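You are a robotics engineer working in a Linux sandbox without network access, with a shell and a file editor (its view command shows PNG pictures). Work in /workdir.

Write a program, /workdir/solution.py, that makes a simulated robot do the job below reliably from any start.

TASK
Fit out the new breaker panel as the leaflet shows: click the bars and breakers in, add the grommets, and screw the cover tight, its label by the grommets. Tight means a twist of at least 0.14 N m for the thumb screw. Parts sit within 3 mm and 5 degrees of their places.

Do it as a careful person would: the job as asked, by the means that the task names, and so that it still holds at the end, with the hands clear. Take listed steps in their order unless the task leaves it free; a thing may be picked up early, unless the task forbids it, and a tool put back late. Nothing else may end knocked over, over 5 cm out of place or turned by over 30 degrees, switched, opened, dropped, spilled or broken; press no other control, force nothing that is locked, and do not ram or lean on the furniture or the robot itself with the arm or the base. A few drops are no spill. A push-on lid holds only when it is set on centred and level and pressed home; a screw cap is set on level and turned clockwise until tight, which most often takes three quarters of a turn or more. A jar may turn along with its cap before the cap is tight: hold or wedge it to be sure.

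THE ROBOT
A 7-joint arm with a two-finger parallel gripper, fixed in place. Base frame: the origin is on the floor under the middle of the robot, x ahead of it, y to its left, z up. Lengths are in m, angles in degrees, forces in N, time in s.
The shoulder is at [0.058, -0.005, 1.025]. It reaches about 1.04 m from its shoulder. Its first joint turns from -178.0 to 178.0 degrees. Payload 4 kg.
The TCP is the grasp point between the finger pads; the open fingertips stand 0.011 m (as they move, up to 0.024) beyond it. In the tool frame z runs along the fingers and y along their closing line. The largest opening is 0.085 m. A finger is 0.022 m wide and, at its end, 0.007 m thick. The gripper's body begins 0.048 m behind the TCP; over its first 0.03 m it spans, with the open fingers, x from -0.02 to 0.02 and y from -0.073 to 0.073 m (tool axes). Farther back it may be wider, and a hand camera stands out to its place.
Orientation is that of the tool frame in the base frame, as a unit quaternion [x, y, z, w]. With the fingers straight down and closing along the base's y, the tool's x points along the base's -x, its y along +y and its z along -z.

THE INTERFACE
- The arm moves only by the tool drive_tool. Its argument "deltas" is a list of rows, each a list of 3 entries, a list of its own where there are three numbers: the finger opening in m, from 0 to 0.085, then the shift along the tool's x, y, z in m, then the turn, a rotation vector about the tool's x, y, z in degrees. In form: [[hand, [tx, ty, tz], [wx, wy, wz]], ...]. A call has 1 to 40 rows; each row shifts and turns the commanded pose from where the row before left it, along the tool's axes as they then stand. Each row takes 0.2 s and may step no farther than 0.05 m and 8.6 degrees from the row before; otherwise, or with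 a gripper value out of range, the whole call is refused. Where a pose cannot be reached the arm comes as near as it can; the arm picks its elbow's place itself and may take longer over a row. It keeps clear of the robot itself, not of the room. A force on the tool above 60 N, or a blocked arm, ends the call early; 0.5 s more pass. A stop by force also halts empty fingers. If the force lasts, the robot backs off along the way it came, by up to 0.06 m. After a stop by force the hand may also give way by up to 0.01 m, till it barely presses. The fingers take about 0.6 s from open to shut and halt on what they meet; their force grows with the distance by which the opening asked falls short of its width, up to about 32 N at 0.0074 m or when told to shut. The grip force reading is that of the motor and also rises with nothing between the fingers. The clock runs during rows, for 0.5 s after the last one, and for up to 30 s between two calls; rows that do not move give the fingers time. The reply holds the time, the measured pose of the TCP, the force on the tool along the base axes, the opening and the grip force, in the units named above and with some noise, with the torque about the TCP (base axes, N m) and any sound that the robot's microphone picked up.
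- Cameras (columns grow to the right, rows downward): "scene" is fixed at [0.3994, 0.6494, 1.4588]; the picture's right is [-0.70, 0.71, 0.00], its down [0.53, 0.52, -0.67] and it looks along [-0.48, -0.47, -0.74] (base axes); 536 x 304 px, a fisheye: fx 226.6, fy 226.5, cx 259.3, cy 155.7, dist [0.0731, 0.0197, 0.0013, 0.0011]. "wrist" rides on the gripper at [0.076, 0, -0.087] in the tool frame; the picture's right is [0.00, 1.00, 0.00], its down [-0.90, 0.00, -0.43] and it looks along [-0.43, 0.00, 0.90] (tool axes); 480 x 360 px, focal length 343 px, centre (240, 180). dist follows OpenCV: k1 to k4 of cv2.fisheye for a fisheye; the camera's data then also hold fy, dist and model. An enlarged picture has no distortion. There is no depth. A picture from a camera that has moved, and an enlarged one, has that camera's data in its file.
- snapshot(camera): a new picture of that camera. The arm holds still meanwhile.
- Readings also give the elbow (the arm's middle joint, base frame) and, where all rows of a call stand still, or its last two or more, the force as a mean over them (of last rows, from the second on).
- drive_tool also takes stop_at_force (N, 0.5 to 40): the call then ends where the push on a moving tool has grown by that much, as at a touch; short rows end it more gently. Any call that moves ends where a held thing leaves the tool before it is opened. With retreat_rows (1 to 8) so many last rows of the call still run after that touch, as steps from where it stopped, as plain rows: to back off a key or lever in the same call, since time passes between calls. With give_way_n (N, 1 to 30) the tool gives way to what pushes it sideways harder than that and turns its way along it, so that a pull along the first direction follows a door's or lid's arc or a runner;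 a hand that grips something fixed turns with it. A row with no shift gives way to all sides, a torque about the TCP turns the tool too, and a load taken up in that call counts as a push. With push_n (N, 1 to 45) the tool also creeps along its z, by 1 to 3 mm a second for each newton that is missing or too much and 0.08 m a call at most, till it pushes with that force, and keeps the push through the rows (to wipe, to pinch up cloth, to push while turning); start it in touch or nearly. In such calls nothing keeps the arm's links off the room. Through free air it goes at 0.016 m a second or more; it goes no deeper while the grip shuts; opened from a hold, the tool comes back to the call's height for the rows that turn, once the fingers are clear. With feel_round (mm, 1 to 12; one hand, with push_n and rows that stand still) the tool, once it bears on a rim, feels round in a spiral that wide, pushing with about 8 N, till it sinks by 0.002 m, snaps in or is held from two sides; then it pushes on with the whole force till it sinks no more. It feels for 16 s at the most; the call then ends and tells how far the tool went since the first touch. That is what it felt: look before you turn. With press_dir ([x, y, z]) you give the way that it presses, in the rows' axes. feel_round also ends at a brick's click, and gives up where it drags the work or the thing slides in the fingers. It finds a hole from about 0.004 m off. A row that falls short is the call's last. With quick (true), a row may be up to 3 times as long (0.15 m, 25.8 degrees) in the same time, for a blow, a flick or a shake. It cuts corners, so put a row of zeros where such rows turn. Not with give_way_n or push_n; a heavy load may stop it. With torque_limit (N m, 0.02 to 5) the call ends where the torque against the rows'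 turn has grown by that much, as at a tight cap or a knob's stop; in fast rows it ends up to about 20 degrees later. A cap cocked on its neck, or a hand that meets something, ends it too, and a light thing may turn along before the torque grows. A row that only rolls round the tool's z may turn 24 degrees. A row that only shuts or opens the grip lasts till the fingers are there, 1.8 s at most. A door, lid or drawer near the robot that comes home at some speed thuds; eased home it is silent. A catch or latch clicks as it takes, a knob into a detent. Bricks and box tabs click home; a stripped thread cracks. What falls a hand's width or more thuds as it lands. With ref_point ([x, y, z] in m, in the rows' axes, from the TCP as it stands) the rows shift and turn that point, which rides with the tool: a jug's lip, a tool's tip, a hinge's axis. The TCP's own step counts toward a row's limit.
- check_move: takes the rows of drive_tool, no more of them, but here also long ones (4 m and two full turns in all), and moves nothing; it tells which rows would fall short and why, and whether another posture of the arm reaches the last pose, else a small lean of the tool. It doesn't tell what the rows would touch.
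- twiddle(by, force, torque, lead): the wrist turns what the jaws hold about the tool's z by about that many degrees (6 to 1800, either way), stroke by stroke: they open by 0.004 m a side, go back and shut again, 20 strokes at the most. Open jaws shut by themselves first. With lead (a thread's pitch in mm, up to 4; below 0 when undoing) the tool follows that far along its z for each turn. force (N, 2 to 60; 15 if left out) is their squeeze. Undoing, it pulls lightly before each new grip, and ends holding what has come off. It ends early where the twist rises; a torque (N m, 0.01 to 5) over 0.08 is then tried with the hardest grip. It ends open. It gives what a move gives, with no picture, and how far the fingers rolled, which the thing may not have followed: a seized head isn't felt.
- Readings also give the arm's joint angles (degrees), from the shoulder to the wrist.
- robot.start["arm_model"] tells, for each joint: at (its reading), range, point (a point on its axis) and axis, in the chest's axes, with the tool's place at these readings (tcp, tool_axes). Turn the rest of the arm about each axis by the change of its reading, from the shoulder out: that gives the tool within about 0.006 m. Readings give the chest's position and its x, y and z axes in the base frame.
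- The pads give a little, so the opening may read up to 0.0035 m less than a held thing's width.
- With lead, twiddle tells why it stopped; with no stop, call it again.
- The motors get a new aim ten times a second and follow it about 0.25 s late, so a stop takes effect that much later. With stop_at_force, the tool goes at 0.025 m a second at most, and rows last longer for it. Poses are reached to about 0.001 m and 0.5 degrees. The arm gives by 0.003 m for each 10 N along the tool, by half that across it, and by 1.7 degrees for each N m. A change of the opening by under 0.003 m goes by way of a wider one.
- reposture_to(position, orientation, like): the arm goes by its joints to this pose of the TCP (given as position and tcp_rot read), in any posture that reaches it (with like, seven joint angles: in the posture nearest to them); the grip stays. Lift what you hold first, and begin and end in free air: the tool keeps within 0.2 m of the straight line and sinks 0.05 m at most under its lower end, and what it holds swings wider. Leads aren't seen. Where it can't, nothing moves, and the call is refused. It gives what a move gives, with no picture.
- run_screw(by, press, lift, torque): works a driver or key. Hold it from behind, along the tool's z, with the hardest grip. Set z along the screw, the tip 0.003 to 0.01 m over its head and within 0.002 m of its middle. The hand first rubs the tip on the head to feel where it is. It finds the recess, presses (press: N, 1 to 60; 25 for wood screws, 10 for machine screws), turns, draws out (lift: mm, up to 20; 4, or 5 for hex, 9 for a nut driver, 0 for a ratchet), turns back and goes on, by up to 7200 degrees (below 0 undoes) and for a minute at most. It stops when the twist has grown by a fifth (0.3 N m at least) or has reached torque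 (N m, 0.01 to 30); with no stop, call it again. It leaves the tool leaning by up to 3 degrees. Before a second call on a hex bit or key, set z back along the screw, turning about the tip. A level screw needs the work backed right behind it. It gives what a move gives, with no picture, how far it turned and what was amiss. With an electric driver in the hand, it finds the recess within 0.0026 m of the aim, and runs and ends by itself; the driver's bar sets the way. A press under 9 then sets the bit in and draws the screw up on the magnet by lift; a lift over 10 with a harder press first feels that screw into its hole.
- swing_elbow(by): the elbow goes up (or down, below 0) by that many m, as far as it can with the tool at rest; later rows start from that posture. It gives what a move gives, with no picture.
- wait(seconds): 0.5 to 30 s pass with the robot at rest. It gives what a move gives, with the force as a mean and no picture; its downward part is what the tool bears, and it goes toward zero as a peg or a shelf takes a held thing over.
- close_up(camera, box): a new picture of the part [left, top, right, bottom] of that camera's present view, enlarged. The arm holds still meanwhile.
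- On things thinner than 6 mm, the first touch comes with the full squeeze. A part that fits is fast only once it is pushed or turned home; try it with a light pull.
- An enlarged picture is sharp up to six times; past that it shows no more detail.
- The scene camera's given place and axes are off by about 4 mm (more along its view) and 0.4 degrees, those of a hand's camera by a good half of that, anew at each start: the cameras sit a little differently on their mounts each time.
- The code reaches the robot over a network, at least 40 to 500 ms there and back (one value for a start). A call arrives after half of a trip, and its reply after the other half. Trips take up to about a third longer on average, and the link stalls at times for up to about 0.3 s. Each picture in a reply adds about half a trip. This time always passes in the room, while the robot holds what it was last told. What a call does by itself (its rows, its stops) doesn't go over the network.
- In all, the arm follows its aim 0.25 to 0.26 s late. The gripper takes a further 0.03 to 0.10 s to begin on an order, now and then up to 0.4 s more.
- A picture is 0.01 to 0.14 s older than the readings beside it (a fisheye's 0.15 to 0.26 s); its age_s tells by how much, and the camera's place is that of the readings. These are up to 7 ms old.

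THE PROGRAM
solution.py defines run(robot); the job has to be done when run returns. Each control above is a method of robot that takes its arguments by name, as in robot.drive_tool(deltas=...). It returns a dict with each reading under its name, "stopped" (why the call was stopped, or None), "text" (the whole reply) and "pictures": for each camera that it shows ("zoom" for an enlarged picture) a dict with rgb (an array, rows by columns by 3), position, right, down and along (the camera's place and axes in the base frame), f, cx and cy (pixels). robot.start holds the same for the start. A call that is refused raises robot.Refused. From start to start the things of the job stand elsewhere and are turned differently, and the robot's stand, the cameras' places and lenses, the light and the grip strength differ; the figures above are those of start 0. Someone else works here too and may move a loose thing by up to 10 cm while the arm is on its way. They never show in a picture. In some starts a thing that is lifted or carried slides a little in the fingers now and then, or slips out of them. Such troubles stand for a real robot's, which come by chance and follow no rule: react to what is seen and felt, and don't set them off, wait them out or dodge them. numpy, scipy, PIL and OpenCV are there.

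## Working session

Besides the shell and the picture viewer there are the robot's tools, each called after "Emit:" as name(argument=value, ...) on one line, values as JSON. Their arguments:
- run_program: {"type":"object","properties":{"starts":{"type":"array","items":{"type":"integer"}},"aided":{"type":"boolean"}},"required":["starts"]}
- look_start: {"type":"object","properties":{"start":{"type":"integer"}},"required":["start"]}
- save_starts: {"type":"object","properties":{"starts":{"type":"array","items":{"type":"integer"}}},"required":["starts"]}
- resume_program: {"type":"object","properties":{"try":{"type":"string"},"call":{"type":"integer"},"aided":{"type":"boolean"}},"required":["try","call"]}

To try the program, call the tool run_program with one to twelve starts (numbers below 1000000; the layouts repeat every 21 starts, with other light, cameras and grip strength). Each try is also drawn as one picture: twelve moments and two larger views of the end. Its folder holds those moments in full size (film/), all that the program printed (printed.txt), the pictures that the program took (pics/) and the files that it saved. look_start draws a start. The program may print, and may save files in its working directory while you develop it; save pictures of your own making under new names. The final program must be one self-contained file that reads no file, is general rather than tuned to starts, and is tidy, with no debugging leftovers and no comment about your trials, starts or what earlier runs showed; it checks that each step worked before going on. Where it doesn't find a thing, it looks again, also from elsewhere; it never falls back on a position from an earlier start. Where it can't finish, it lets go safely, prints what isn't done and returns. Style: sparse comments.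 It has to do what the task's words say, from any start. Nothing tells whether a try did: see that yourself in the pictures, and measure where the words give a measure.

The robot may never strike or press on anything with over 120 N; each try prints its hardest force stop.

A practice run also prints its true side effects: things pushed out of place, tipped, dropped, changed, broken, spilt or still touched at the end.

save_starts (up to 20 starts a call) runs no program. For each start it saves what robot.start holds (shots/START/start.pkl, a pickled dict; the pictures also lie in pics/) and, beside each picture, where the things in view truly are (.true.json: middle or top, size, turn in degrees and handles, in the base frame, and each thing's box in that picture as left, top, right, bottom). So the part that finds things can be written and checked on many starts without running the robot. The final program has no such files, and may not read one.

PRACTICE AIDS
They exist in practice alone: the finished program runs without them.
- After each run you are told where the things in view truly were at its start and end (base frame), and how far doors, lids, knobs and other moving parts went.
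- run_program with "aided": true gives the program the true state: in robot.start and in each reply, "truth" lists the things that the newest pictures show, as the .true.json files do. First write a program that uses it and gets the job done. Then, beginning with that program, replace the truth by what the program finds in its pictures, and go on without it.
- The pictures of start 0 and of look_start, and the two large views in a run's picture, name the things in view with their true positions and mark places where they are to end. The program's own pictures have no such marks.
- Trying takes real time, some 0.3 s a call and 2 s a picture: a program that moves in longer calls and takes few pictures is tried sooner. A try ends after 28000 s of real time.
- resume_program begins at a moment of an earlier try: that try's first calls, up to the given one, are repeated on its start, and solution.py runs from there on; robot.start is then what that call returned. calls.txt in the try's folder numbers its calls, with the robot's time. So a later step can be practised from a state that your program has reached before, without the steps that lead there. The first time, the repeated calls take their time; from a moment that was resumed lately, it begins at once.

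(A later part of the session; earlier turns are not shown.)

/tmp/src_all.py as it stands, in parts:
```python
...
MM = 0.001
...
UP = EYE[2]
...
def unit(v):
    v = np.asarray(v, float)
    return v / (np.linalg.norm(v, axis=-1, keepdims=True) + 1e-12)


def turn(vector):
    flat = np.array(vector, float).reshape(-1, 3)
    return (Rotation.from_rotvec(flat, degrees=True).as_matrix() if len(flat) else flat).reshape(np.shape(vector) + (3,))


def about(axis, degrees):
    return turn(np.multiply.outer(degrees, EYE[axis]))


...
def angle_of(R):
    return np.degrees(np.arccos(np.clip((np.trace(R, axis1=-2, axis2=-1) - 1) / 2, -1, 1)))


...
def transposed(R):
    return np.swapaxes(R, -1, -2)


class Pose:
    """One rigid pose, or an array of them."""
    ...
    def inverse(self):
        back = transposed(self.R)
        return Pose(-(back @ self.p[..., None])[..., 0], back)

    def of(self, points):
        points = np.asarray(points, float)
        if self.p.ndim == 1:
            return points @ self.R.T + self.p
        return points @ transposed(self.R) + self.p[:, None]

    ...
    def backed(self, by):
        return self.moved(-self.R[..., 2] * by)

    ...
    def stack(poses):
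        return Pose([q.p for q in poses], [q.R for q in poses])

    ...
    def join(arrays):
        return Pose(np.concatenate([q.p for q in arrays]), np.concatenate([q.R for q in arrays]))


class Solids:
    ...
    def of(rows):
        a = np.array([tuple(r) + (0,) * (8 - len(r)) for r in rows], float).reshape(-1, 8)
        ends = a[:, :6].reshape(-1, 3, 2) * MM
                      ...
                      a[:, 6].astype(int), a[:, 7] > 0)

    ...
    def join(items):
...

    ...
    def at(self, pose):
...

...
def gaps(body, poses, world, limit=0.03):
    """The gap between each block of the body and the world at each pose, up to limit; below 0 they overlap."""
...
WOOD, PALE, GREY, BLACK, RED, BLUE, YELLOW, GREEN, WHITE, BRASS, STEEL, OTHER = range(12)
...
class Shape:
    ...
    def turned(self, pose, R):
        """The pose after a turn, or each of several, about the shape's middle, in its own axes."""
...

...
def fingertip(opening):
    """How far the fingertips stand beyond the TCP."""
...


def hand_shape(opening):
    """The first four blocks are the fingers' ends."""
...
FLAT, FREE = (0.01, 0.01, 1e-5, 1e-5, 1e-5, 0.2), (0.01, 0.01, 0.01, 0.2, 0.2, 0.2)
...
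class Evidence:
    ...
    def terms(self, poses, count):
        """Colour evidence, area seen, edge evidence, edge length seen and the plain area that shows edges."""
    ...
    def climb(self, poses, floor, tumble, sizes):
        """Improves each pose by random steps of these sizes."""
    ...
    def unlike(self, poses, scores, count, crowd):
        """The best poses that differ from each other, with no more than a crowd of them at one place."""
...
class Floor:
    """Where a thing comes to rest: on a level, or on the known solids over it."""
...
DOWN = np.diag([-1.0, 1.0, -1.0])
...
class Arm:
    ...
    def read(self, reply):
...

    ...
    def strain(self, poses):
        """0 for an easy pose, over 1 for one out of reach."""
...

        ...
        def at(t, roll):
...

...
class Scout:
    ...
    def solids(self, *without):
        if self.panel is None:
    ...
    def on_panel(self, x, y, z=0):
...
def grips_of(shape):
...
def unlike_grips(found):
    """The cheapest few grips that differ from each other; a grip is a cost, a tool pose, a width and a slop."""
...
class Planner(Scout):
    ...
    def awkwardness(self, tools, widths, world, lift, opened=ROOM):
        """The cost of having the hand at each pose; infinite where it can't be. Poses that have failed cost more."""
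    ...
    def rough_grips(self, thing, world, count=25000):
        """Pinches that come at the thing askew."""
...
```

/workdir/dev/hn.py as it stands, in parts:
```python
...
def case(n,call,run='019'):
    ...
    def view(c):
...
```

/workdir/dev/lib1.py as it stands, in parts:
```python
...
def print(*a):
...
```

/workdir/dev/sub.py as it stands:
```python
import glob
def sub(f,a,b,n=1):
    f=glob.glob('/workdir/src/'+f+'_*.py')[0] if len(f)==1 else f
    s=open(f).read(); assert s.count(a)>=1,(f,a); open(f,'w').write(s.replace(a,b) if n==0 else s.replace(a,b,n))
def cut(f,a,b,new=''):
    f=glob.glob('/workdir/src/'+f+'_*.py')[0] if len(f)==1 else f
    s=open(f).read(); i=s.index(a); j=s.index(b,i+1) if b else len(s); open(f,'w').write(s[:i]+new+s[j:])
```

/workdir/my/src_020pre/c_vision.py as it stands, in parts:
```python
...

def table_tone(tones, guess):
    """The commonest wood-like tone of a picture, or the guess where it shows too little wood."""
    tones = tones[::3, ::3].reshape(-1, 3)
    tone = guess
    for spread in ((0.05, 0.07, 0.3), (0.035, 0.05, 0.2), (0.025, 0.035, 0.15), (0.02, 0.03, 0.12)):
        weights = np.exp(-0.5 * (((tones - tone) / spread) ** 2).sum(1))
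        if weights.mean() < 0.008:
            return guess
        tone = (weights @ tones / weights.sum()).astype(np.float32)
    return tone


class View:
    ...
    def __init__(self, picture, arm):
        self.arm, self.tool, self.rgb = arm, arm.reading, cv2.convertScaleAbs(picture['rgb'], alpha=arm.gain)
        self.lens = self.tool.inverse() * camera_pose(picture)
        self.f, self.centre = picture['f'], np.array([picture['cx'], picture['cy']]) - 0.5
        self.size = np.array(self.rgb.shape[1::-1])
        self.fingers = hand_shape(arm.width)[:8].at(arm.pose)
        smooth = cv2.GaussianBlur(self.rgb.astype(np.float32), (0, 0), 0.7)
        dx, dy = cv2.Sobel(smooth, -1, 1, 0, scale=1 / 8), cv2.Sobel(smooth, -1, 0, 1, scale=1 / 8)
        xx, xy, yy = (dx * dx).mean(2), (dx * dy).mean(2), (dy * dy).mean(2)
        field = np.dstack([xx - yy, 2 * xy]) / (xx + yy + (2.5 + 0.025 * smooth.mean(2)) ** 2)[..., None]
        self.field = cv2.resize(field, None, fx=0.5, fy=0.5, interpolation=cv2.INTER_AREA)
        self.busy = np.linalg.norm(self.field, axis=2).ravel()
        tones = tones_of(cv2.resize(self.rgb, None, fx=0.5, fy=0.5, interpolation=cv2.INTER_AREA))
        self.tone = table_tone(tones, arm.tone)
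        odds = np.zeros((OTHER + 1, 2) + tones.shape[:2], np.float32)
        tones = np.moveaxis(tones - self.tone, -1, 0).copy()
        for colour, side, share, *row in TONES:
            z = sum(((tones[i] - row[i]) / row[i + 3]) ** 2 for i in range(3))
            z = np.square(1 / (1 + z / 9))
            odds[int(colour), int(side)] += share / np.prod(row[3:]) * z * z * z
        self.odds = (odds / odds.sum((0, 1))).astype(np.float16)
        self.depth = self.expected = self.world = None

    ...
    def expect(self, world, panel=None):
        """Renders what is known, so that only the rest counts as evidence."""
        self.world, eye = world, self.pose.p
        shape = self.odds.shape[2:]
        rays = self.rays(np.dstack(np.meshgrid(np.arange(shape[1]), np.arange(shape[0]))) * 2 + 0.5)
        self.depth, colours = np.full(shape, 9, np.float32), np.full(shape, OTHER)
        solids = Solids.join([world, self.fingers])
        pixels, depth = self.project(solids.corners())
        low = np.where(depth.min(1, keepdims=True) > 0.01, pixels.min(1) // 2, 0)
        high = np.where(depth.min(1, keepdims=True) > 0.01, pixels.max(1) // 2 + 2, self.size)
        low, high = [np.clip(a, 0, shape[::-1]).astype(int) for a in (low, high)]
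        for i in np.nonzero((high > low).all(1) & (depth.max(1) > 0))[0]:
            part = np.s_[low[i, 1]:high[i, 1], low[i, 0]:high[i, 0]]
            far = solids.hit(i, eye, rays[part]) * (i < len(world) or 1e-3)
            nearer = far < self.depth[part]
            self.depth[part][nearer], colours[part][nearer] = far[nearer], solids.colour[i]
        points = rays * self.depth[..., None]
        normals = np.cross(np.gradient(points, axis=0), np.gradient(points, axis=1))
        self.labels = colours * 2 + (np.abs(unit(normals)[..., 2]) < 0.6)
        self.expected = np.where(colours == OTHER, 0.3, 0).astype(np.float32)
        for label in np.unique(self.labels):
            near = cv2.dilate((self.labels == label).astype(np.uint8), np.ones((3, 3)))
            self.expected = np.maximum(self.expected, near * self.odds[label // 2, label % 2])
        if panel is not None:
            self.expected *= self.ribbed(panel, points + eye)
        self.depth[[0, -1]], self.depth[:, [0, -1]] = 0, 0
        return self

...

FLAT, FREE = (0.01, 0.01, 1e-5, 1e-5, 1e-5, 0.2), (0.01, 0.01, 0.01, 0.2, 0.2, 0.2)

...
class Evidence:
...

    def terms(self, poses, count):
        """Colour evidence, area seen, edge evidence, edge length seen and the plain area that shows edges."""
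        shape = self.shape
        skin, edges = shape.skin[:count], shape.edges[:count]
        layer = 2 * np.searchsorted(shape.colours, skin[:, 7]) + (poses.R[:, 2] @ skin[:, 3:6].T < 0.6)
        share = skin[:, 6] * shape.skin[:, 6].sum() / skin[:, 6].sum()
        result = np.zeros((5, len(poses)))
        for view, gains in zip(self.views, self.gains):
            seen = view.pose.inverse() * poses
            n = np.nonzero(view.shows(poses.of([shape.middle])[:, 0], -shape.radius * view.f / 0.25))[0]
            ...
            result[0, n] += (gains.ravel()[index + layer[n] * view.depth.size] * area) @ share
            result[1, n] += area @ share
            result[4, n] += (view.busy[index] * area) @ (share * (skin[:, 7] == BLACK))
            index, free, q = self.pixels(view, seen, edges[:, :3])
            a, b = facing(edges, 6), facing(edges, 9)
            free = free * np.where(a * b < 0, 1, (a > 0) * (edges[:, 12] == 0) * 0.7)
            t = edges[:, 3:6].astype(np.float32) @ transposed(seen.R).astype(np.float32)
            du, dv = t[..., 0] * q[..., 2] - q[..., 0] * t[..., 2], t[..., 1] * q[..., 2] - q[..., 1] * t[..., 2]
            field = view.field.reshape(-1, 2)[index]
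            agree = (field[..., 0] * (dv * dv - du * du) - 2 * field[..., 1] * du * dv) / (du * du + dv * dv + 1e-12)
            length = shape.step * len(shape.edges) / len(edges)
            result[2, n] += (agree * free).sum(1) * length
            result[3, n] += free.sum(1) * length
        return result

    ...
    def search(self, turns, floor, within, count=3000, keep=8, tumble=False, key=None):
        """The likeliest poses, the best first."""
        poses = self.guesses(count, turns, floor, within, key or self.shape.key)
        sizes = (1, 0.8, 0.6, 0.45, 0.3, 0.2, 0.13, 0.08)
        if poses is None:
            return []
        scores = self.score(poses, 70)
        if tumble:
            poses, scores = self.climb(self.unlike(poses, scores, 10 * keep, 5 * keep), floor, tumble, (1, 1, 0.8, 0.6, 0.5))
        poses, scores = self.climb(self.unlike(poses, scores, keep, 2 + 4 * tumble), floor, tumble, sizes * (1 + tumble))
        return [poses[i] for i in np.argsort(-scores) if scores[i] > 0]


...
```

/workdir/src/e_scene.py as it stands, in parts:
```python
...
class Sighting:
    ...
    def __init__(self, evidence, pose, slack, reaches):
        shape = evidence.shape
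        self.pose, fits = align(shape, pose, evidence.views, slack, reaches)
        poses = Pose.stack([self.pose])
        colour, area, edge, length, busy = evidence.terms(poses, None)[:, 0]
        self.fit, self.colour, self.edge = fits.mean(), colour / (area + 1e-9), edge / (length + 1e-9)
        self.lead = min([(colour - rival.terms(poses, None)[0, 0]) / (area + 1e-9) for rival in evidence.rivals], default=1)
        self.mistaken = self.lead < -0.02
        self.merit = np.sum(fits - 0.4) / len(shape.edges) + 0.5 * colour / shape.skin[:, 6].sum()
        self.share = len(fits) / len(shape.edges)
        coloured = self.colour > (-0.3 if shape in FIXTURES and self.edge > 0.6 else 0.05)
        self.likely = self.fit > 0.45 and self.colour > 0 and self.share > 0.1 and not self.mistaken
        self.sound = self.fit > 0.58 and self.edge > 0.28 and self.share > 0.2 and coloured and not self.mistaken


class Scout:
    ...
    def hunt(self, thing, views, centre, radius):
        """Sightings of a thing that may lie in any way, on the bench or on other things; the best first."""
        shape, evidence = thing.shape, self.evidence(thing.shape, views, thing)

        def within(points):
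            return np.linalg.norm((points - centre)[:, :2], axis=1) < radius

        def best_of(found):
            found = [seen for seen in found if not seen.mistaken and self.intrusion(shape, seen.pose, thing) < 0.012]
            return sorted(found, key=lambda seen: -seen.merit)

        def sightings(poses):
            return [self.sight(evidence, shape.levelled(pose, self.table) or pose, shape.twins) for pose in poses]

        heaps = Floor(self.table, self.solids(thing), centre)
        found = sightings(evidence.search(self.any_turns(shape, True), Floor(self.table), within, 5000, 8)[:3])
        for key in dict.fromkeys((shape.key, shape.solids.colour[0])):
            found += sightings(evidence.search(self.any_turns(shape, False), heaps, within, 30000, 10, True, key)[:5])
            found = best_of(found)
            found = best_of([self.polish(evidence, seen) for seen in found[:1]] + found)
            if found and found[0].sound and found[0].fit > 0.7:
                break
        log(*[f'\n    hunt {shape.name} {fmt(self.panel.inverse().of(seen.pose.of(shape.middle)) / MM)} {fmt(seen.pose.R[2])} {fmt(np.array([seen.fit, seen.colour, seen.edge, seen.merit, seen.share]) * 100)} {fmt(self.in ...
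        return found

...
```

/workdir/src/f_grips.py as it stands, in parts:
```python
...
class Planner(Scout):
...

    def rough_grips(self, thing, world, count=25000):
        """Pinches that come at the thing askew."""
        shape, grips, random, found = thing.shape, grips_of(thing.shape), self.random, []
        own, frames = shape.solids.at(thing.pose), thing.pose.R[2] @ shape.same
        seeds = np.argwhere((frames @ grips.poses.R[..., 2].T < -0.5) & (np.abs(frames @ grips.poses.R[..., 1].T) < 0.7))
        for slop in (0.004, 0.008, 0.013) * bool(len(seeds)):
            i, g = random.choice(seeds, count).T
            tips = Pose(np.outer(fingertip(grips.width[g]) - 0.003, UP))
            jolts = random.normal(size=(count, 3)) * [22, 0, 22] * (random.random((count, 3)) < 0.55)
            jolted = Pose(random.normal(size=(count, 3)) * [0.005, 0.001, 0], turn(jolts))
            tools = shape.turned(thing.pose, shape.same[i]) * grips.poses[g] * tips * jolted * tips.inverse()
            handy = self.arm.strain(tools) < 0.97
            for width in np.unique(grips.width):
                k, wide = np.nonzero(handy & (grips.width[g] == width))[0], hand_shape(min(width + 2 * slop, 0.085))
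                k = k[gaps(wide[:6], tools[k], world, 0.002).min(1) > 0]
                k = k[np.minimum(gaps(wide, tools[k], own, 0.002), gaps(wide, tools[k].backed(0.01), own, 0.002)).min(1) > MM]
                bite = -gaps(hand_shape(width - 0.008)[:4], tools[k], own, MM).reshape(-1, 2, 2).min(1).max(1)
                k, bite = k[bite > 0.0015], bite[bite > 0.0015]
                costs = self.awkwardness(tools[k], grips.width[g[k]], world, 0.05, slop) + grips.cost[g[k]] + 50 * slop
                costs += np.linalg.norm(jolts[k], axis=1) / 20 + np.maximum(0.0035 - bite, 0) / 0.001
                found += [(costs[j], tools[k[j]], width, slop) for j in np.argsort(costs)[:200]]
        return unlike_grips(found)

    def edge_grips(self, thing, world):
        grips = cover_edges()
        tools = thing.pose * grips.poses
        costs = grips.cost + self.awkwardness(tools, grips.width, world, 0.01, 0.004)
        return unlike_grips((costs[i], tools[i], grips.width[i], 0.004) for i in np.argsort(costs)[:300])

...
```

View /workdir/my/m.png

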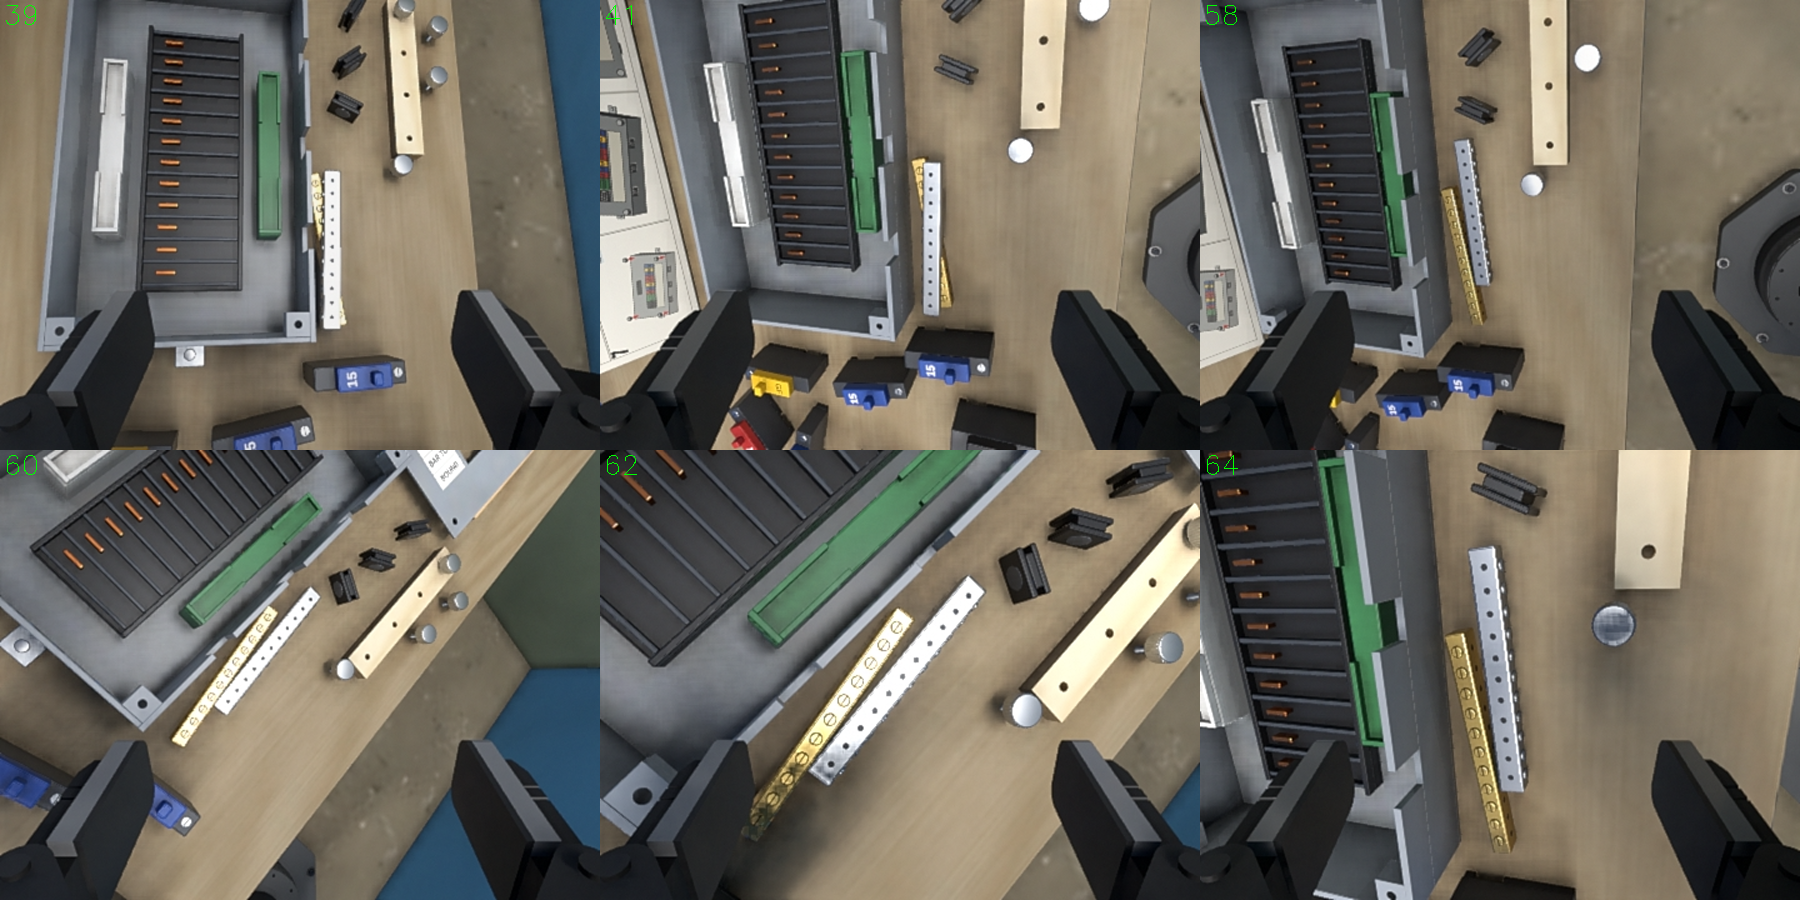

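```bash
cd /workdir/dev; export OMP_NUM_THREADS=1; cat > t72.py <<'E'
exec(open('/workdir/dev/hn.py').read())
s,thing,vs,t,pose=case(114,64); thing.pose=pose; world=s.solids(thing)
print(s.panel.inverse().of(thing.middle)/MM,(s.panel.inverse()*pose).R)
for g in s.rough_grips(thing,world): print(g[0],g[2],g[3],s.panel.inverse().of(g[1].backed(-0.024).p)/MM,(s.panel.inverse()*g[1]).R[:,2],(s.panel.inverse()*g[1]).R[:,1])
for x in (-20,-10,0,10,20):
  for lean in (0,10,15,20,25,30):
    row=[]
    for flip in (0,180):
      for pitch in (-20,0,20):
        R=s.panel.R@about(2,-4.5)@about(0,lean)@about(1,pitch)@about(2,flip)@DOWN
        tip=s.on_panel(x,-133.5-0.08*x,4.5); tool=Pose.stack([Pose(tip-R[:,2]*0.024,R)])
        g=gaps(hand_shape(0.022),tool,world,0.02)[0]
        row.append('%.1f/%d s%.1f'%(g.min()/MM,g.argmin(),s.arm.strain(tool)[0]))
    print(x,lean,*row,sep='\t')
E
python3 t72.py | cut -c1-200
```

```text
[ -39.03 -130.57    5.6 ] [[-1.   -0.    0.08]
 [-0.08 -0.   -1.  ]
 [ 0.   -1.    0.  ]]
-20	0	-16.4/6 s0.0	-11.7/6 s0.0	-10.8/6 s0.0	-16.4/7 s0.0	-11.7/7 s0.0	-10.8/7 s0.0
-20	10	-8.1/6 s0.1	-4.6/6 s0.0	-3.0/6 s0.3	-8.1/7 s0.1	-4.6/7 s0.0	-3.0/7 s0.0
-20	15	-4.1/1 s0.5	-3.2/0 s0.0	-4.1/1 s0.6	-4.1/0 s0.5	-3.2/1 s0.0	-4.1/0 s0.0
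-20	20	-5.5/1 s0.8	-2.7/0 s0.4	-5.5/1 s1.0	-5.5/0 s0.8	-2.7/1 s0.4	-5.5/0 s0.0
-20	25	-6.9/1 s1.0	-3.5/1 s1.4	-9.1/5 s1.4	-6.9/0 s1.2	-3.5/0 s0.7	-9.1/4 s0.0
-20	30	-8.1/1 s1.8	-6.7/5 s0.7	-12.7/5 s1.5	-8.1/0 s1.8	-6.7/4 s0.7	-12.7/4 s0.0
-10	0	-15.6/6 s0.0	-11.7/6 s0.0	-10.8/6 s0.0	-15.6/7 s0.0	-11.7/7 s0.0	-10.8/7 s0.0
-10	10	-7.3/6 s0.1	-4.3/6 s0.0	-2.6/1 s0.3	-7.3/7 s0.1	-4.3/7 s0.0	-2.6/0 s0.0
-10	15	-4.1/1 s0.5	-0.9/0 s0.0	-4.1/1 s0.6	-4.1/0 s0.5	-0.9/1 s0.0	-4.1/0 s0.0
-10	20	-5.5/1 s0.8	-2.0/1 s0.5	-5.5/1 s0.9	-5.5/0 s0.8	-2.0/0 s0.4	-5.5/0 s0.0
-10	25	-6.9/1 s1.0	-3.5/1 s1.4	-6.9/1 s1.3	-6.9/0 s1.2	-3.5/0 s0.6	-6.9/0 s0.0
-10	30	-8.1/1 s1.9	-7.8/5 s0.8	-10.9/5 s1.6	-8.1/0 s1.9	-7.8/4 s0.6	-10.9/4 s0.0
0	0	-14.8/6 s0.0	-10.8/6 s0.0	-10.8/6 s0.0	-14.8/7 s0.0	-10.8/7 s0.0	-10.8/7 s0.0
0	10	-6.5/6 s0.1	-3.5/6 s0.0	-2.6/1 s0.3	-6.5/7 s0.1	-3.5/7 s0.0	-2.6/0 s0.0
0	15	-4.1/1 s0.5	-0.4/1 s0.0	-4.1/1 s0.6	-4.1/0 s0.5	-0.4/0 s0.0	-4.1/0 s0.0
0	20	-5.5/1 s0.8	-2.0/1 s0.5	-5.5/1 s0.9	-5.5/0 s0.8	-2.0/0 s0.3	-5.5/0 s0.0
0	25	-6.9/1 s1.0	-3.5/1 s1.3	-6.9/1 s1.3	-6.9/0 s1.2	-3.5/0 s0.6	-6.9/0 s0.0
0	30	-8.4/5 s1.9	-7.8/5 s0.8	-8.1/1 s1.6	-8.4/4 s1.9	-7.8/4 s0.6	-8.1/0 s0.0
10	0	-14.0/6 s0.0	-10.8/6 s0.0	-10.7/6 s0.0	-14.0/7 s0.0	-10.8/7 s0.0	-10.7/7 s0.0
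10	10	-5.7/6 s0.1	-1.4/6 s0.0	-2.6/1 s0.3	-5.7/7 s0.1	-1.4/7 s0.0	-2.6/0 s0.0
10	15	-4.1/1 s0.5	-0.4/1 s0.0	-4.1/1 s0.6	-4.1/0 s0.5	-0.4/0 s0.0	-4.1/0 s0.0
10	20	-5.5/1 s0.9	-2.0/1 s0.5	-5.5/1 s0.9	-5.5/0 s0.9	-2.0/0 s0.3	-5.5/0 s0.0
10	25	-7.0/5 s1.0	-3.5/1 s1.3	-6.9/1 s1.3	-7.0/4 s1.3	-3.5/0 s0.5	-6.9/0 s0.0
10	30	-11.5/5 s2.0	-7.8/5 s0.9	-8.1/1 s1.6	-11.5/4 s2.0	-7.8/4 s0.6	-8.1/0 s0.0
20	0	-10.8/6 s0.0	-10.8/6 s0.0	-9.9/6 s0.0	-10.8/7 s0.0	-10.8/7 s0.0	-9.9/7 s0.0
20	10	-4.9/6 s0.1	-1.4/6 s0.0	-2.6/1 s0.3	-4.9/7 s0.1	-1.4/7 s0.0	-2.6/0 s0.0
20	15	-4.1/1 s0.5	-0.4/1 s0.0	-4.1/1 s0.6	-4.1/0 s0.5	-0.4/0 s0.0	-4.1/0 s0.0
20	20	-5.5/1 s0.9	-2.0/1 s0.5	-5.5/1 s0.9	-5.5/0 s0.9	-2.0/0 s0.2	-5.5/0 s0.0
20	25	-8.6/5 s1.0	-3.5/1 s1.3	-6.9/1 s1.3	-8.6/4 s1.3	-3.5/0 s0.5	-6.9/0 s0.0
20	30	-12.8/5 s2.0	-5.1/5 s1.0	-8.1/1 s1.7	-12.8/4 s2.0	-5.1/4 s0.5	-8.1/0 s0.0
```

```bash
cd /workdir/dev; export OMP_NUM_THREADS=1; python3 - <<'E'
from sub import *
cut('f','    def rough_grips','    def edge_grips','''    def rough_grips(self, thing, world, count=3000):
        """Pinches that come at the thing askew: good grips are jolted at random, and the least flawed are jolted anew."""
        shape, grips, random, found = thing.shape, grips_of(thing.shape), self.random, []
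        own, frames = shape.solids.at(thing.pose), thing.pose.R[2] @ shape.same
        seeds = np.argwhere((frames @ grips.poses.R[..., 2].T < -0.5) & (np.abs(frames @ grips.poses.R[..., 1].T) < 0.7))
        for width, slop in itertools.product(np.unique(grips.width[seeds[:, 1]]), (0.004, 0.009)):
            wide, tips = hand_shape(min(width + 2 * slop, 0.085)), Pose(UP * (fingertip(width) - 0.003))
            i, g = random.choice(seeds[grips.width[seeds[:, 1]] == width], count).T
            tools = first = shape.turned(thing.pose, shape.same[i]) * grips.poses[g]
            best = np.arange(count)
            for size in (1, 0.5, 0.3, 0.2, 0.1):
                k, jolts = random.choice(best, count), size * random.normal(size=(count, 6)) * (random.random((count, 6)) < 0.55)
                tools = tools[k] * tips * Pose(jolts[:, :3] * [0.008, 0.002, 0.004], turn(jolts[:, 3:] * 22)) * tips.inverse()
                first, g = first[k], g[k]
                bite = -gaps(hand_shape(width - 0.008)[:4], tools, own, 0.01).reshape(-1, 2, 2).min(1).max(1)
                flaws = np.maximum([0.003 - bite, 0.0015 - gaps(wide, tools, world, 0.002).min(1),
                                    0.0015 - gaps(wide, Pose.join([tools, tools.backed(0.01)]), own, 0.002).reshape(2, count, -1).min((0, 2)),
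                                    0.01 * (self.arm.strain(tools) - 0.9)], 0)
                costs = grips.cost[g] + angle_of(transposed(first.R) @ tools.R) / 20 + 50 * slop + flaws.sum(0) / MM
                best = np.argsort(flaws.sum(0) / MM + 0.1 * costs + 0.3 * random.random(count))[:count // 12]
            k = np.nonzero((bite > 0.0015) & (flaws[1:3].max(0) < 0.0005))[0]
            costs = costs[k] + self.awkwardness(tools[k], np.full(len(k), width), world, 0.05, slop)
            found += [(costs[j], tools[k[j]], width, slop) for j in np.argsort(costs)[:200]]
        return unlike_grips(found)

''')
E
cat > t72.py <<'E'
exec(open('/workdir/dev/hn.py').read())
for n,c in eval(sys.argv[1]):
    s,thing,vs,t,pose=case(n,c); thing.pose=pose; world=s.solids(thing); t0=time.time()
    print(n,c,thing.shape.name,s.panel.inverse().of(thing.middle)/MM,pose.R[2])
    for g in s.rough_grips(thing,world): print('   %.2f'%g[0],g[2],g[3],s.panel.inverse().of(g[1].backed(-0.024).p)/MM,(s.panel.inverse()*g[1]).R[:,2],(s.panel.inverse()*g[1]).R[:,1])
    print('   %.1fs'%(time.time()-t0))
E
python3 t72.py "[(114,45),(114,64),(114,83),(117,300),(117,107)]" | cut -c1-200
```

```text
114 45 neutral bar [ -84.1  -119.92   21.27] [-0.   -1.   -0.01]
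   1.56 0.014 0.004 [ -74.71 -121.48   22.97] [ 0.01  0.27 -0.96] [-0.   -0.96 -0.27]
   1.79 0.014 0.004 [ -98.37 -119.86   23.15] [-0.15  0.27 -0.95] [0.04 0.96 0.26]
   2.90 0.014 0.009 [ -78.76 -120.7    23.4 ] [-0.43  0.51 -0.75] [-0.27 -0.86 -0.43]
   3.34 0.014 0.009 [ -80.43 -121.05   23.47] [-0.15  0.65 -0.75] [0.07 0.76 0.65]
   7.5s
114 64 neutral bar [ -39.03 -130.57    5.6 ] [ 0. -1.  0.]
   3.99 0.014 0.009 [ -21.95 -134.88    9.19] [ 0.01  0.3  -0.95] [0.37 0.88 0.28]
   4.15 0.014 0.004 [   1.66 -128.74    8.53] [ 0.03  0.3  -0.95] [-0.06  0.95  0.3 ]
   4.27 0.014 0.004 [   2.83 -128.1     8.61] [ 0.06  0.3  -0.95] [ 0.11 -0.95 -0.3 ]
   4.57 0.014 0.009 [  -4.24 -126.97   13.96] [-0.63  0.4  -0.66] [0.37 0.91 0.2 ]
   4.95 0.014 0.009 [ -34.24 -130.39   12.11] [-0.22  0.37 -0.9 ] [-0.36 -0.89 -0.28]
   4.9s
114 83 neutral bar [ -55.68 -127.45    5.6 ] [ 0. -1. -0.]
   5.77 0.014 0.004 [   3.23 -123.75   10.03] [ 0.11  0.35 -0.93] [-0.21  0.92  0.32]
   6.49 0.014 0.004 [ -54.23 -129.75   12.81] [-0.22  0.49 -0.84] [-0.34 -0.85 -0.4 ]
   7.34 0.014 0.004 [   2.98 -123.39   11.04] [-0.19  0.38 -0.91] [0.13 0.92 0.36]
   7.69 0.014 0.004 [ -26.17 -129.     10.22] [-0.03  0.39 -0.92] [ 0.32 -0.87 -0.38]
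   4.7s
117 300 blue breaker [-195.53  111.48    8.6 ] [-1.  0.  0.]
   1.30 0.076 0.004 [-172.38  103.9     2.78] [ 0.05  0.1  -0.99] [-0.44 -0.89 -0.11]
   1.51 0.076 0.004 [-171.37  102.35    2.39] [ 0.05  0.08 -1.  ] [0.38 0.92 0.09]
   1.52 0.044 0.004 [-218.09  120.24   10.07] [ 0.09  0.21 -0.97] [-0.54 -0.81 -0.23]
   1.67 0.044 0.004 [-212.92  120.59   10.13] [ 0.26  0.07 -0.96] [0.63 0.75 0.23]
   2.15 0.044 0.004 [-224.76  122.72   10.  ] [ 0.    0.24 -0.97] [0.34 0.91 0.23]
   10.0s
117 107 ground bar [-107.32 -157.33    6.6 ] [-0. -0.  1.]
   0.31 0.012 0.004 [-107.46 -157.45    9.18] [-0.02  0.01 -1.  ] [ 0.2  -0.98 -0.01]
   0.43 0.012 0.004 [-115.98 -159.58    7.11] [ 0.  0. -1.] [-0.17  0.99  0.  ]
   4.4s
```

```bash
cd /workdir/dev; export OMP_NUM_THREADS=1; cat t67.py; (python3 t66.py 0 > /tmp/h0.txt 2>&1 & python3 t66.py 1 > /tmp/h1.txt 2>&1; wait); cat /tmp/h0.txt /tmp/h1.txt | cut -c1-260
```

```text
exec(open('/workdir/dev/hn.py').read())
ims=[]
for n,c,half in eval(sys.argv[1]):
    s,thing,vs,t,pose=case(n,c); P=gt(n,c); sh=thing.shape
    for x in s.things: x.fast=x.placed and x.shape not in (GROMMET,SCREW,COVER)
    spot=np.r_[thing.last[:2],s.table+0.03]; QUIET[0]=1; s.review(vs[:2],spot,0.25); QUIET[0]=0
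    fs=s.hunt(thing,vs[:2],spot,0.2); ev=s.evidence(sh,vs[:2],thing)
    print(n,c,'intr',s.intrusion(sh,P,thing)/MM,'score',ev.score(Pose.stack([P]+[f.pose for f in fs[:3]]),260)*1e4, 'drop',(Floor(s.table,s.solids(thing),spot).drop(sh,Pose.stack([P])).p[0]-P.p)/MM)
    for v in vs[:2]+vs[-1:]:
        ims.append(cv2.resize(crop(v,P.of(sh.middle),[(sh,P,(0,255,0))]+[(sh,f.pose) for f in fs[:1]],half,int(np.ceil(240/half))),(480,480)))
    ims.append(cv2.resize(crop(v,P.of(sh.middle),[],half,int(np.ceil(240/half))),(480,480)))
save(tile(ims,4))
105 49 neutral bar [-53. -21.  26.] 89 d 3 a 168 [0.77 0.42 0.59 m 0.54] ref [0.74 0.38 0.50 m 0.55 l 0.62] d 0 a 1 [0.78 0.39 0.50 m 1.20] ref [0.79 0.39 0.50 m 1.19 l 0.57] GOOD
106 53 neutral bar [ 0. 63. 41.] 0 d 2 a 26 [0.69 0.50 0.27 m 0.53] ref [0.65 0.19 0.36 m 0.41 l 0.97] d 2 a 29 [0.71 0.42 0.30 m 1.01] ref [0.69 0.20 0.38 m 0.95 l 0.97] BAD
116 161 main breaker [-259.   -6.   35.] 0 none ref [0.79 0.84 0.46 m 0.63 l 0.51] none ref [0.83 0.88 0.45 m 1.18 l 0.57] BAD
119 74 neutral bar [-11. -48.  14.] 0 d 3 a 21 [0.75 0.43 0.37 m 0.44] ref [0.73 0.37 0.44 m 0.32 l 1.08] d 7 a 8 [0.70 0.33 0.30 m 0.45] ref [0.79 0.22 0.46 m 0.71 l 0.96] BAD
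122 454 blue breaker [127.  37.  47.] 47 d 1 a 180 [0.72 0.20 0.34 m 0.45] ref [0.80 0.23 0.44 m 0.57 l 0.23] d 0 a 0 [0.80 0.24 0.41 m 1.11] ref [0.81 0.23 0.41 m 1.14 l 0.24] GOOD
122 886 thumb screw [-249.  -93.    9.] 91 d 12 a 92 [0.73 0.47 0.36 m 0.34] ref [0.77 0.39 0.26 m 0.33 l 1.00] d 0 a 2 [0.75 0.39 0.28 m 0.63] ref [0.76 0.37 0.26 m 0.63 l 1.00] GOOD
122 940 thumb screw [-249.  -93.    9.] 91 d 11 a 102 [0.69 0.36 0.31 m 0.28] ref [0.74 0.48 0.25 m 0.33 l 1.00] d 13 a 93 [0.73 0.25 0.35 m 0.55] ref [0.73 0.33 0.23 m 0.58 l 1.00] BAD
first-time ok 33 of 40 time 392.7123236656189
107 96 main breaker [-76.  35.  53.] 155 d 6 a 13 [0.53 0.45 0.18 m 0.22] ref [0.82 0.36 0.28 m 0.52 l 0.11] d 0 a 0 [0.81 0.34 0.32 m 1.05] ref [0.81 0.34 0.31 m 1.05 l 0.12] GOOD
112 49 neutral bar [-34. -12.  28.] 0 d 3 a 19 [0.76 0.52 0.45 m 0.67] ref [0.75 0.54 0.43 m 0.65 l 0.63] d 1 a 7 [0.72 0.56 0.45 m 1.23] ref [0.73 0.59 0.48 m 1.25 l 0.75] GOOD
112 102 ground bar [ -80. -200.    6.] 90 d 0 a 180 [0.80 0.90 0.51 m 0.84] ref [0.90 0.95 0.52 m 0.77 l 1.00] d 0 a 0 [0.84 0.97 0.47 m 1.53] ref [0.84 0.97 0.48 m 1.53 l 1.00] GOOD
119 54 neutral bar [-10. -46.  28.] 21 d 5 a 25 [0.78 0.00 0.50 m 0.41] ref [0.78 -0.09 0.49 m 0.52 l 0.75] d 4 a 28 [0.82 0.06 0.53 m 0.91] ref [0.80 -0.03 0.50 m 1.13 l 0.71] BAD
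122 921 thumb screw [-249.  -93.    9.] 91 d 9 a 90 [0.73 0.38 0.25 m 0.31] ref [0.74 0.38 0.22 m 0.31 l 1.00] d 10 a 90 [0.69 0.35 0.26 m 0.55] ref [0.77 0.36 0.23 m 0.63 l 1.00] BAD
124 66 ground bar [-10. -64.  42.] 90 d 2 a 167 [0.78 0.64 0.57 m 0.65] ref [0.75 0.73 0.60 m 0.60 l 1.00] d 1 a 177 [0.74 0.71 0.58 m 1.27] ref [0.74 0.75 0.56 m 1.22 l 1.00] BAD
124 641 yellow breaker [-130.   29.   42.] 158 none ref [0.76 0.41 0.30 m 0.36 l 0.00] d 119 a 118 [0.75 0.21 0.77 m 0.10] ref [0.72 0.36 0.30 m 0.67 l 0.00] BAD
first-time ok 33 of 40 time 387.36823749542236
```

```bash
cd /workdir/dev; export OMP_NUM_THREADS=1; python3 t67.py "[(116,161,110),(124,641,80),(106,53,90)]" | cut -c1-200
```

```text
    hunt main breaker [-337.7 -72.4 28.0] [0.844 0.537 -0.016] [41.1 68.5 16.4 13.6 64.1] -8.36 
    hunt main breaker [-329.0 -70.1 30.3] [-0.944 -0.328 -0.030] [36.1 64.2 7.6 9.9 78.6] -17.5 
    hunt main breaker [-279.7 -63.3 29.7] [-0.943 0.025 0.333] [31.6 63.8 7.8 6.2 121.4] -30 
    hunt main breaker [-328.5 -64.3 18.1] [-1.000 -0.000 -0.000] [32.6 60.7 4.2 6.1 99.0] -13.1
116 161 intr -12.85887794985363 score [73.58 42.93 31.56 42.36] drop [0. 0. 0.]

    hunt yellow breaker [-62.7 35.2 92.9] [-0.005 -0.614 -0.789] [67.8 -18.4 45.5 30.3 116.8] 5.37 
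    hunt yellow breaker [-61.0 37.3 85.7] [-0.004 -0.457 -0.890] [64.4 -6.2 45.6 22.8 96.3] 10 
    hunt yellow breaker [-40.2 37.1 91.3] [0.025 -0.423 0.906] [65.1 -32.3 50.6 20.6 97.5] 11.2 
    hunt yellow breaker [-54.3 37.4 91.7] [-0.030 0.994 -0.102] [59.8 -15.2 46.7 12.3 70.9] 10.7
124 641 intr 1.519719183229974 score [22.13 13.72 17.88 18.87] drop [0. 0. 0.]

    hunt neutral bar [0.8 63.2 42.9] [0.064 0.237 0.969] [68.7 49.6 27.5 52.8 145.1] 1.8 
    hunt neutral bar [5.4 66.6 37.5] [0.109 -0.105 0.988] [66.3 50.8 36.9 49.9 143.3] 9.5 
    hunt neutral bar [0.7 61.9 45.3] [-0.047 0.958 0.284] [65.3 56.3 39.1 44.6 120.1] 1.38 
    hunt neutral bar [-6.0 67.3 42.1] [-0.004 0.382 0.924] [64.5 58.1 37.4 43.8 125.7] 3.97
106 53 intr 2.50321583524465 score [48.86 39.76 59.89 65.95] drop [0. 0. 0.]
```

View /workdir/my/m.png

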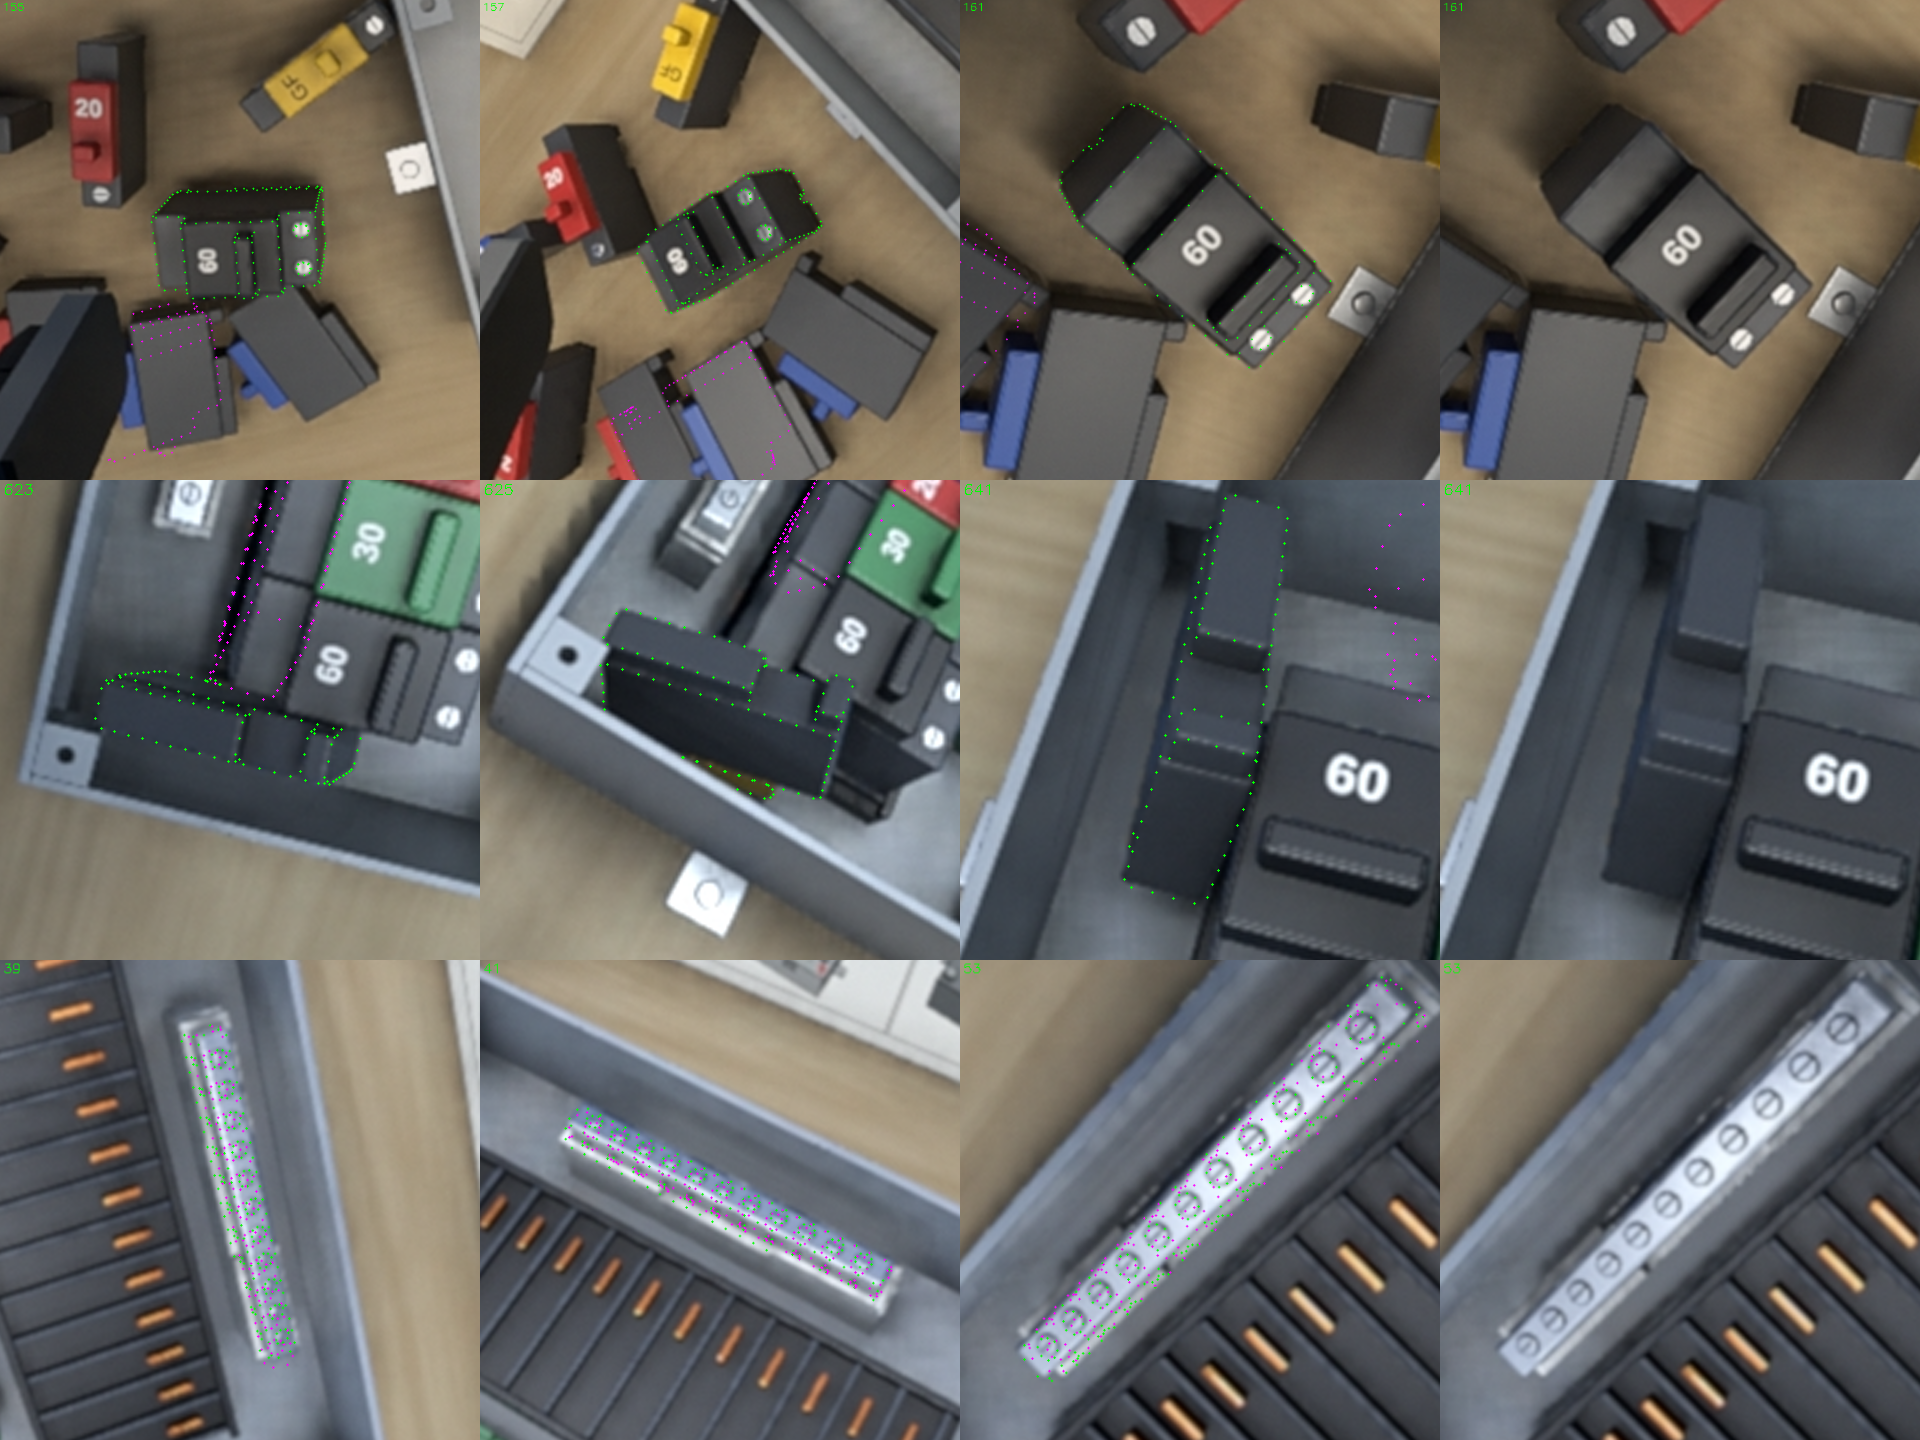

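```bash
cd /workdir/dev; export OMP_NUM_THREADS=1; python3 - <<'E'
from sub import *
sub('c','''def table_tone(''','''def edge_field(rgb, blur):
    """The direction of the edge at each pixel, as its doubled angle, with a strength of up to 1."""
    smooth = cv2.GaussianBlur(rgb.astype(np.float32), (0, 0), blur)
    dx, dy = cv2.Sobel(smooth, -1, 1, 0, scale=1 / 8), cv2.Sobel(smooth, -1, 0, 1, scale=1 / 8)
    xx, xy, yy = (dx * dx).mean(2), (dx * dy).mean(2), (dy * dy).mean(2)
    return np.dstack([xx - yy, 2 * xy]) / (xx + yy + (2.5 + 0.025 * smooth.mean(2)) ** 2)[..., None]


def table_tone(''')
cut('c',"        smooth = cv2.GaussianBlur(self.rgb","        self.busy =","        self.field = cv2.resize(edge_field(self.rgb, 0.7), None, fx=0.5, fy=0.5, interpolation=cv2.INTER_AREA)\n")
sub('c',"self.depth = self.expected = self.world = None","self.depth = self.expected = self.fresh = self.world = None")
sub('c',"self.depth, colours = np.full(shape, 9, np.float32), np.full(shape, OTHER)","self.depth, owners = np.full(shape, 9, np.float32), np.full(shape, -1)")
sub('c',"self.depth[part][nearer], colours[part][nearer] = far[nearer], solids.colour[i]\n        points = rays * self.depth[..., None]\n","self.depth[part][nearer], owners[part][nearer] = far[nearer], i\n        points, colours = rays * self.depth[..., None], np.r_[solids.colour, OTHER][owners]\n")
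sub('c',"""        self.labels = colours * 2 + (np.abs(unit(normals)[..., 2]) < 0.6)
""","""        steep = np.abs(unit(normals)[..., 2]) < 0.6
        labels, paints = colours * 2 + steep, np.random.default_rng(0).uniform(0, 255, (2 * len(solids) + 2, 3))
        known = edge_field(paints[2 * owners + steep], 0.8)
        self.fresh = self.field - known * np.maximum(np.sum(known * self.field, 2, keepdims=True), 0) * FRESH
""")
sub('c',"self.labels","labels",0)
sub('c',"""    def terms(self, poses, count):
        \"\"\"Colour evidence, area seen, edge evidence, edge length seen and the plain area that shows edges.\"\"\"""","""    def terms(self, poses, count=None):
        \"\"\"Colour evidence, area seen, edge evidence, edge length seen and the plain area that shows edges.
        With a count, only so many points are used, and no edges that known things explain.\"\"\"""")
sub('c',"field = view.field.reshape(-1, 2)[index]","field = (view.fresh if count else view.field).reshape(-1, 2)[index]")
sub('e',"terms(poses, None)","terms(poses)",0)
sub('c',"""        if tumble:
            poses, scores = self.climb(self.unlike(poses, scores, 10 * keep, 5 * keep), floor, tumble, (1, 1, 0.8, 0.6, 0.5))""","""        if count > 1000 * keep:
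            crowd = self.unlike(poses, scores, 10 * keep, keep * (2 + 3 * tumble))
            poses, scores = self.climb(crowd, floor, tumble, (1, 1, 0.8, 0.6, 0.5))""")
sub('e',"Floor(self.table), within, 5000, 8)[:3])","Floor(self.table), within, 12000, 8)[:3])")
sub('c',"FLAT, FREE =","FRESH = 0.8\nFLAT, FREE =")
E
grep -n "\.search(" ../src/*.py | cut -c1-200;  (python3 t66.py 0 > /tmp/h0.txt 2>&1 & python3 t66.py 1 > /tmp/h1.txt 2>&1; wait); cat /tmp/h0.txt /tmp/h1.txt | cut -c1-260
```

```text
../src/e_scene.py:196:        found = Evidence(PANEL, views, self.random).search(
../src/e_scene.py:270:            poses = evidence.search(lambda n: about(2, self.panel.yaw + self.random.uniform(-spread, spread, n)) @ shape.rests[0],
../src/e_scene.py:337:        found = sightings(evidence.search(self.any_turns(shape, True), Floor(self.table), within, 12000, 8)[:3])
../src/e_scene.py:339:            found += sightings(evidence.search(self.any_turns(shape, False), heaps, within, 30000, 10, True, key)[:5])
../src/e_scene.py:358:            for pose in evidence.search(lambda n: about(2, self.random.uniform(-20, 20, n)) @ was.R, floor,
Still running in the background as job /tmp/bash_jobs.1000/eb73a15729f5 (pid 10855).
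```

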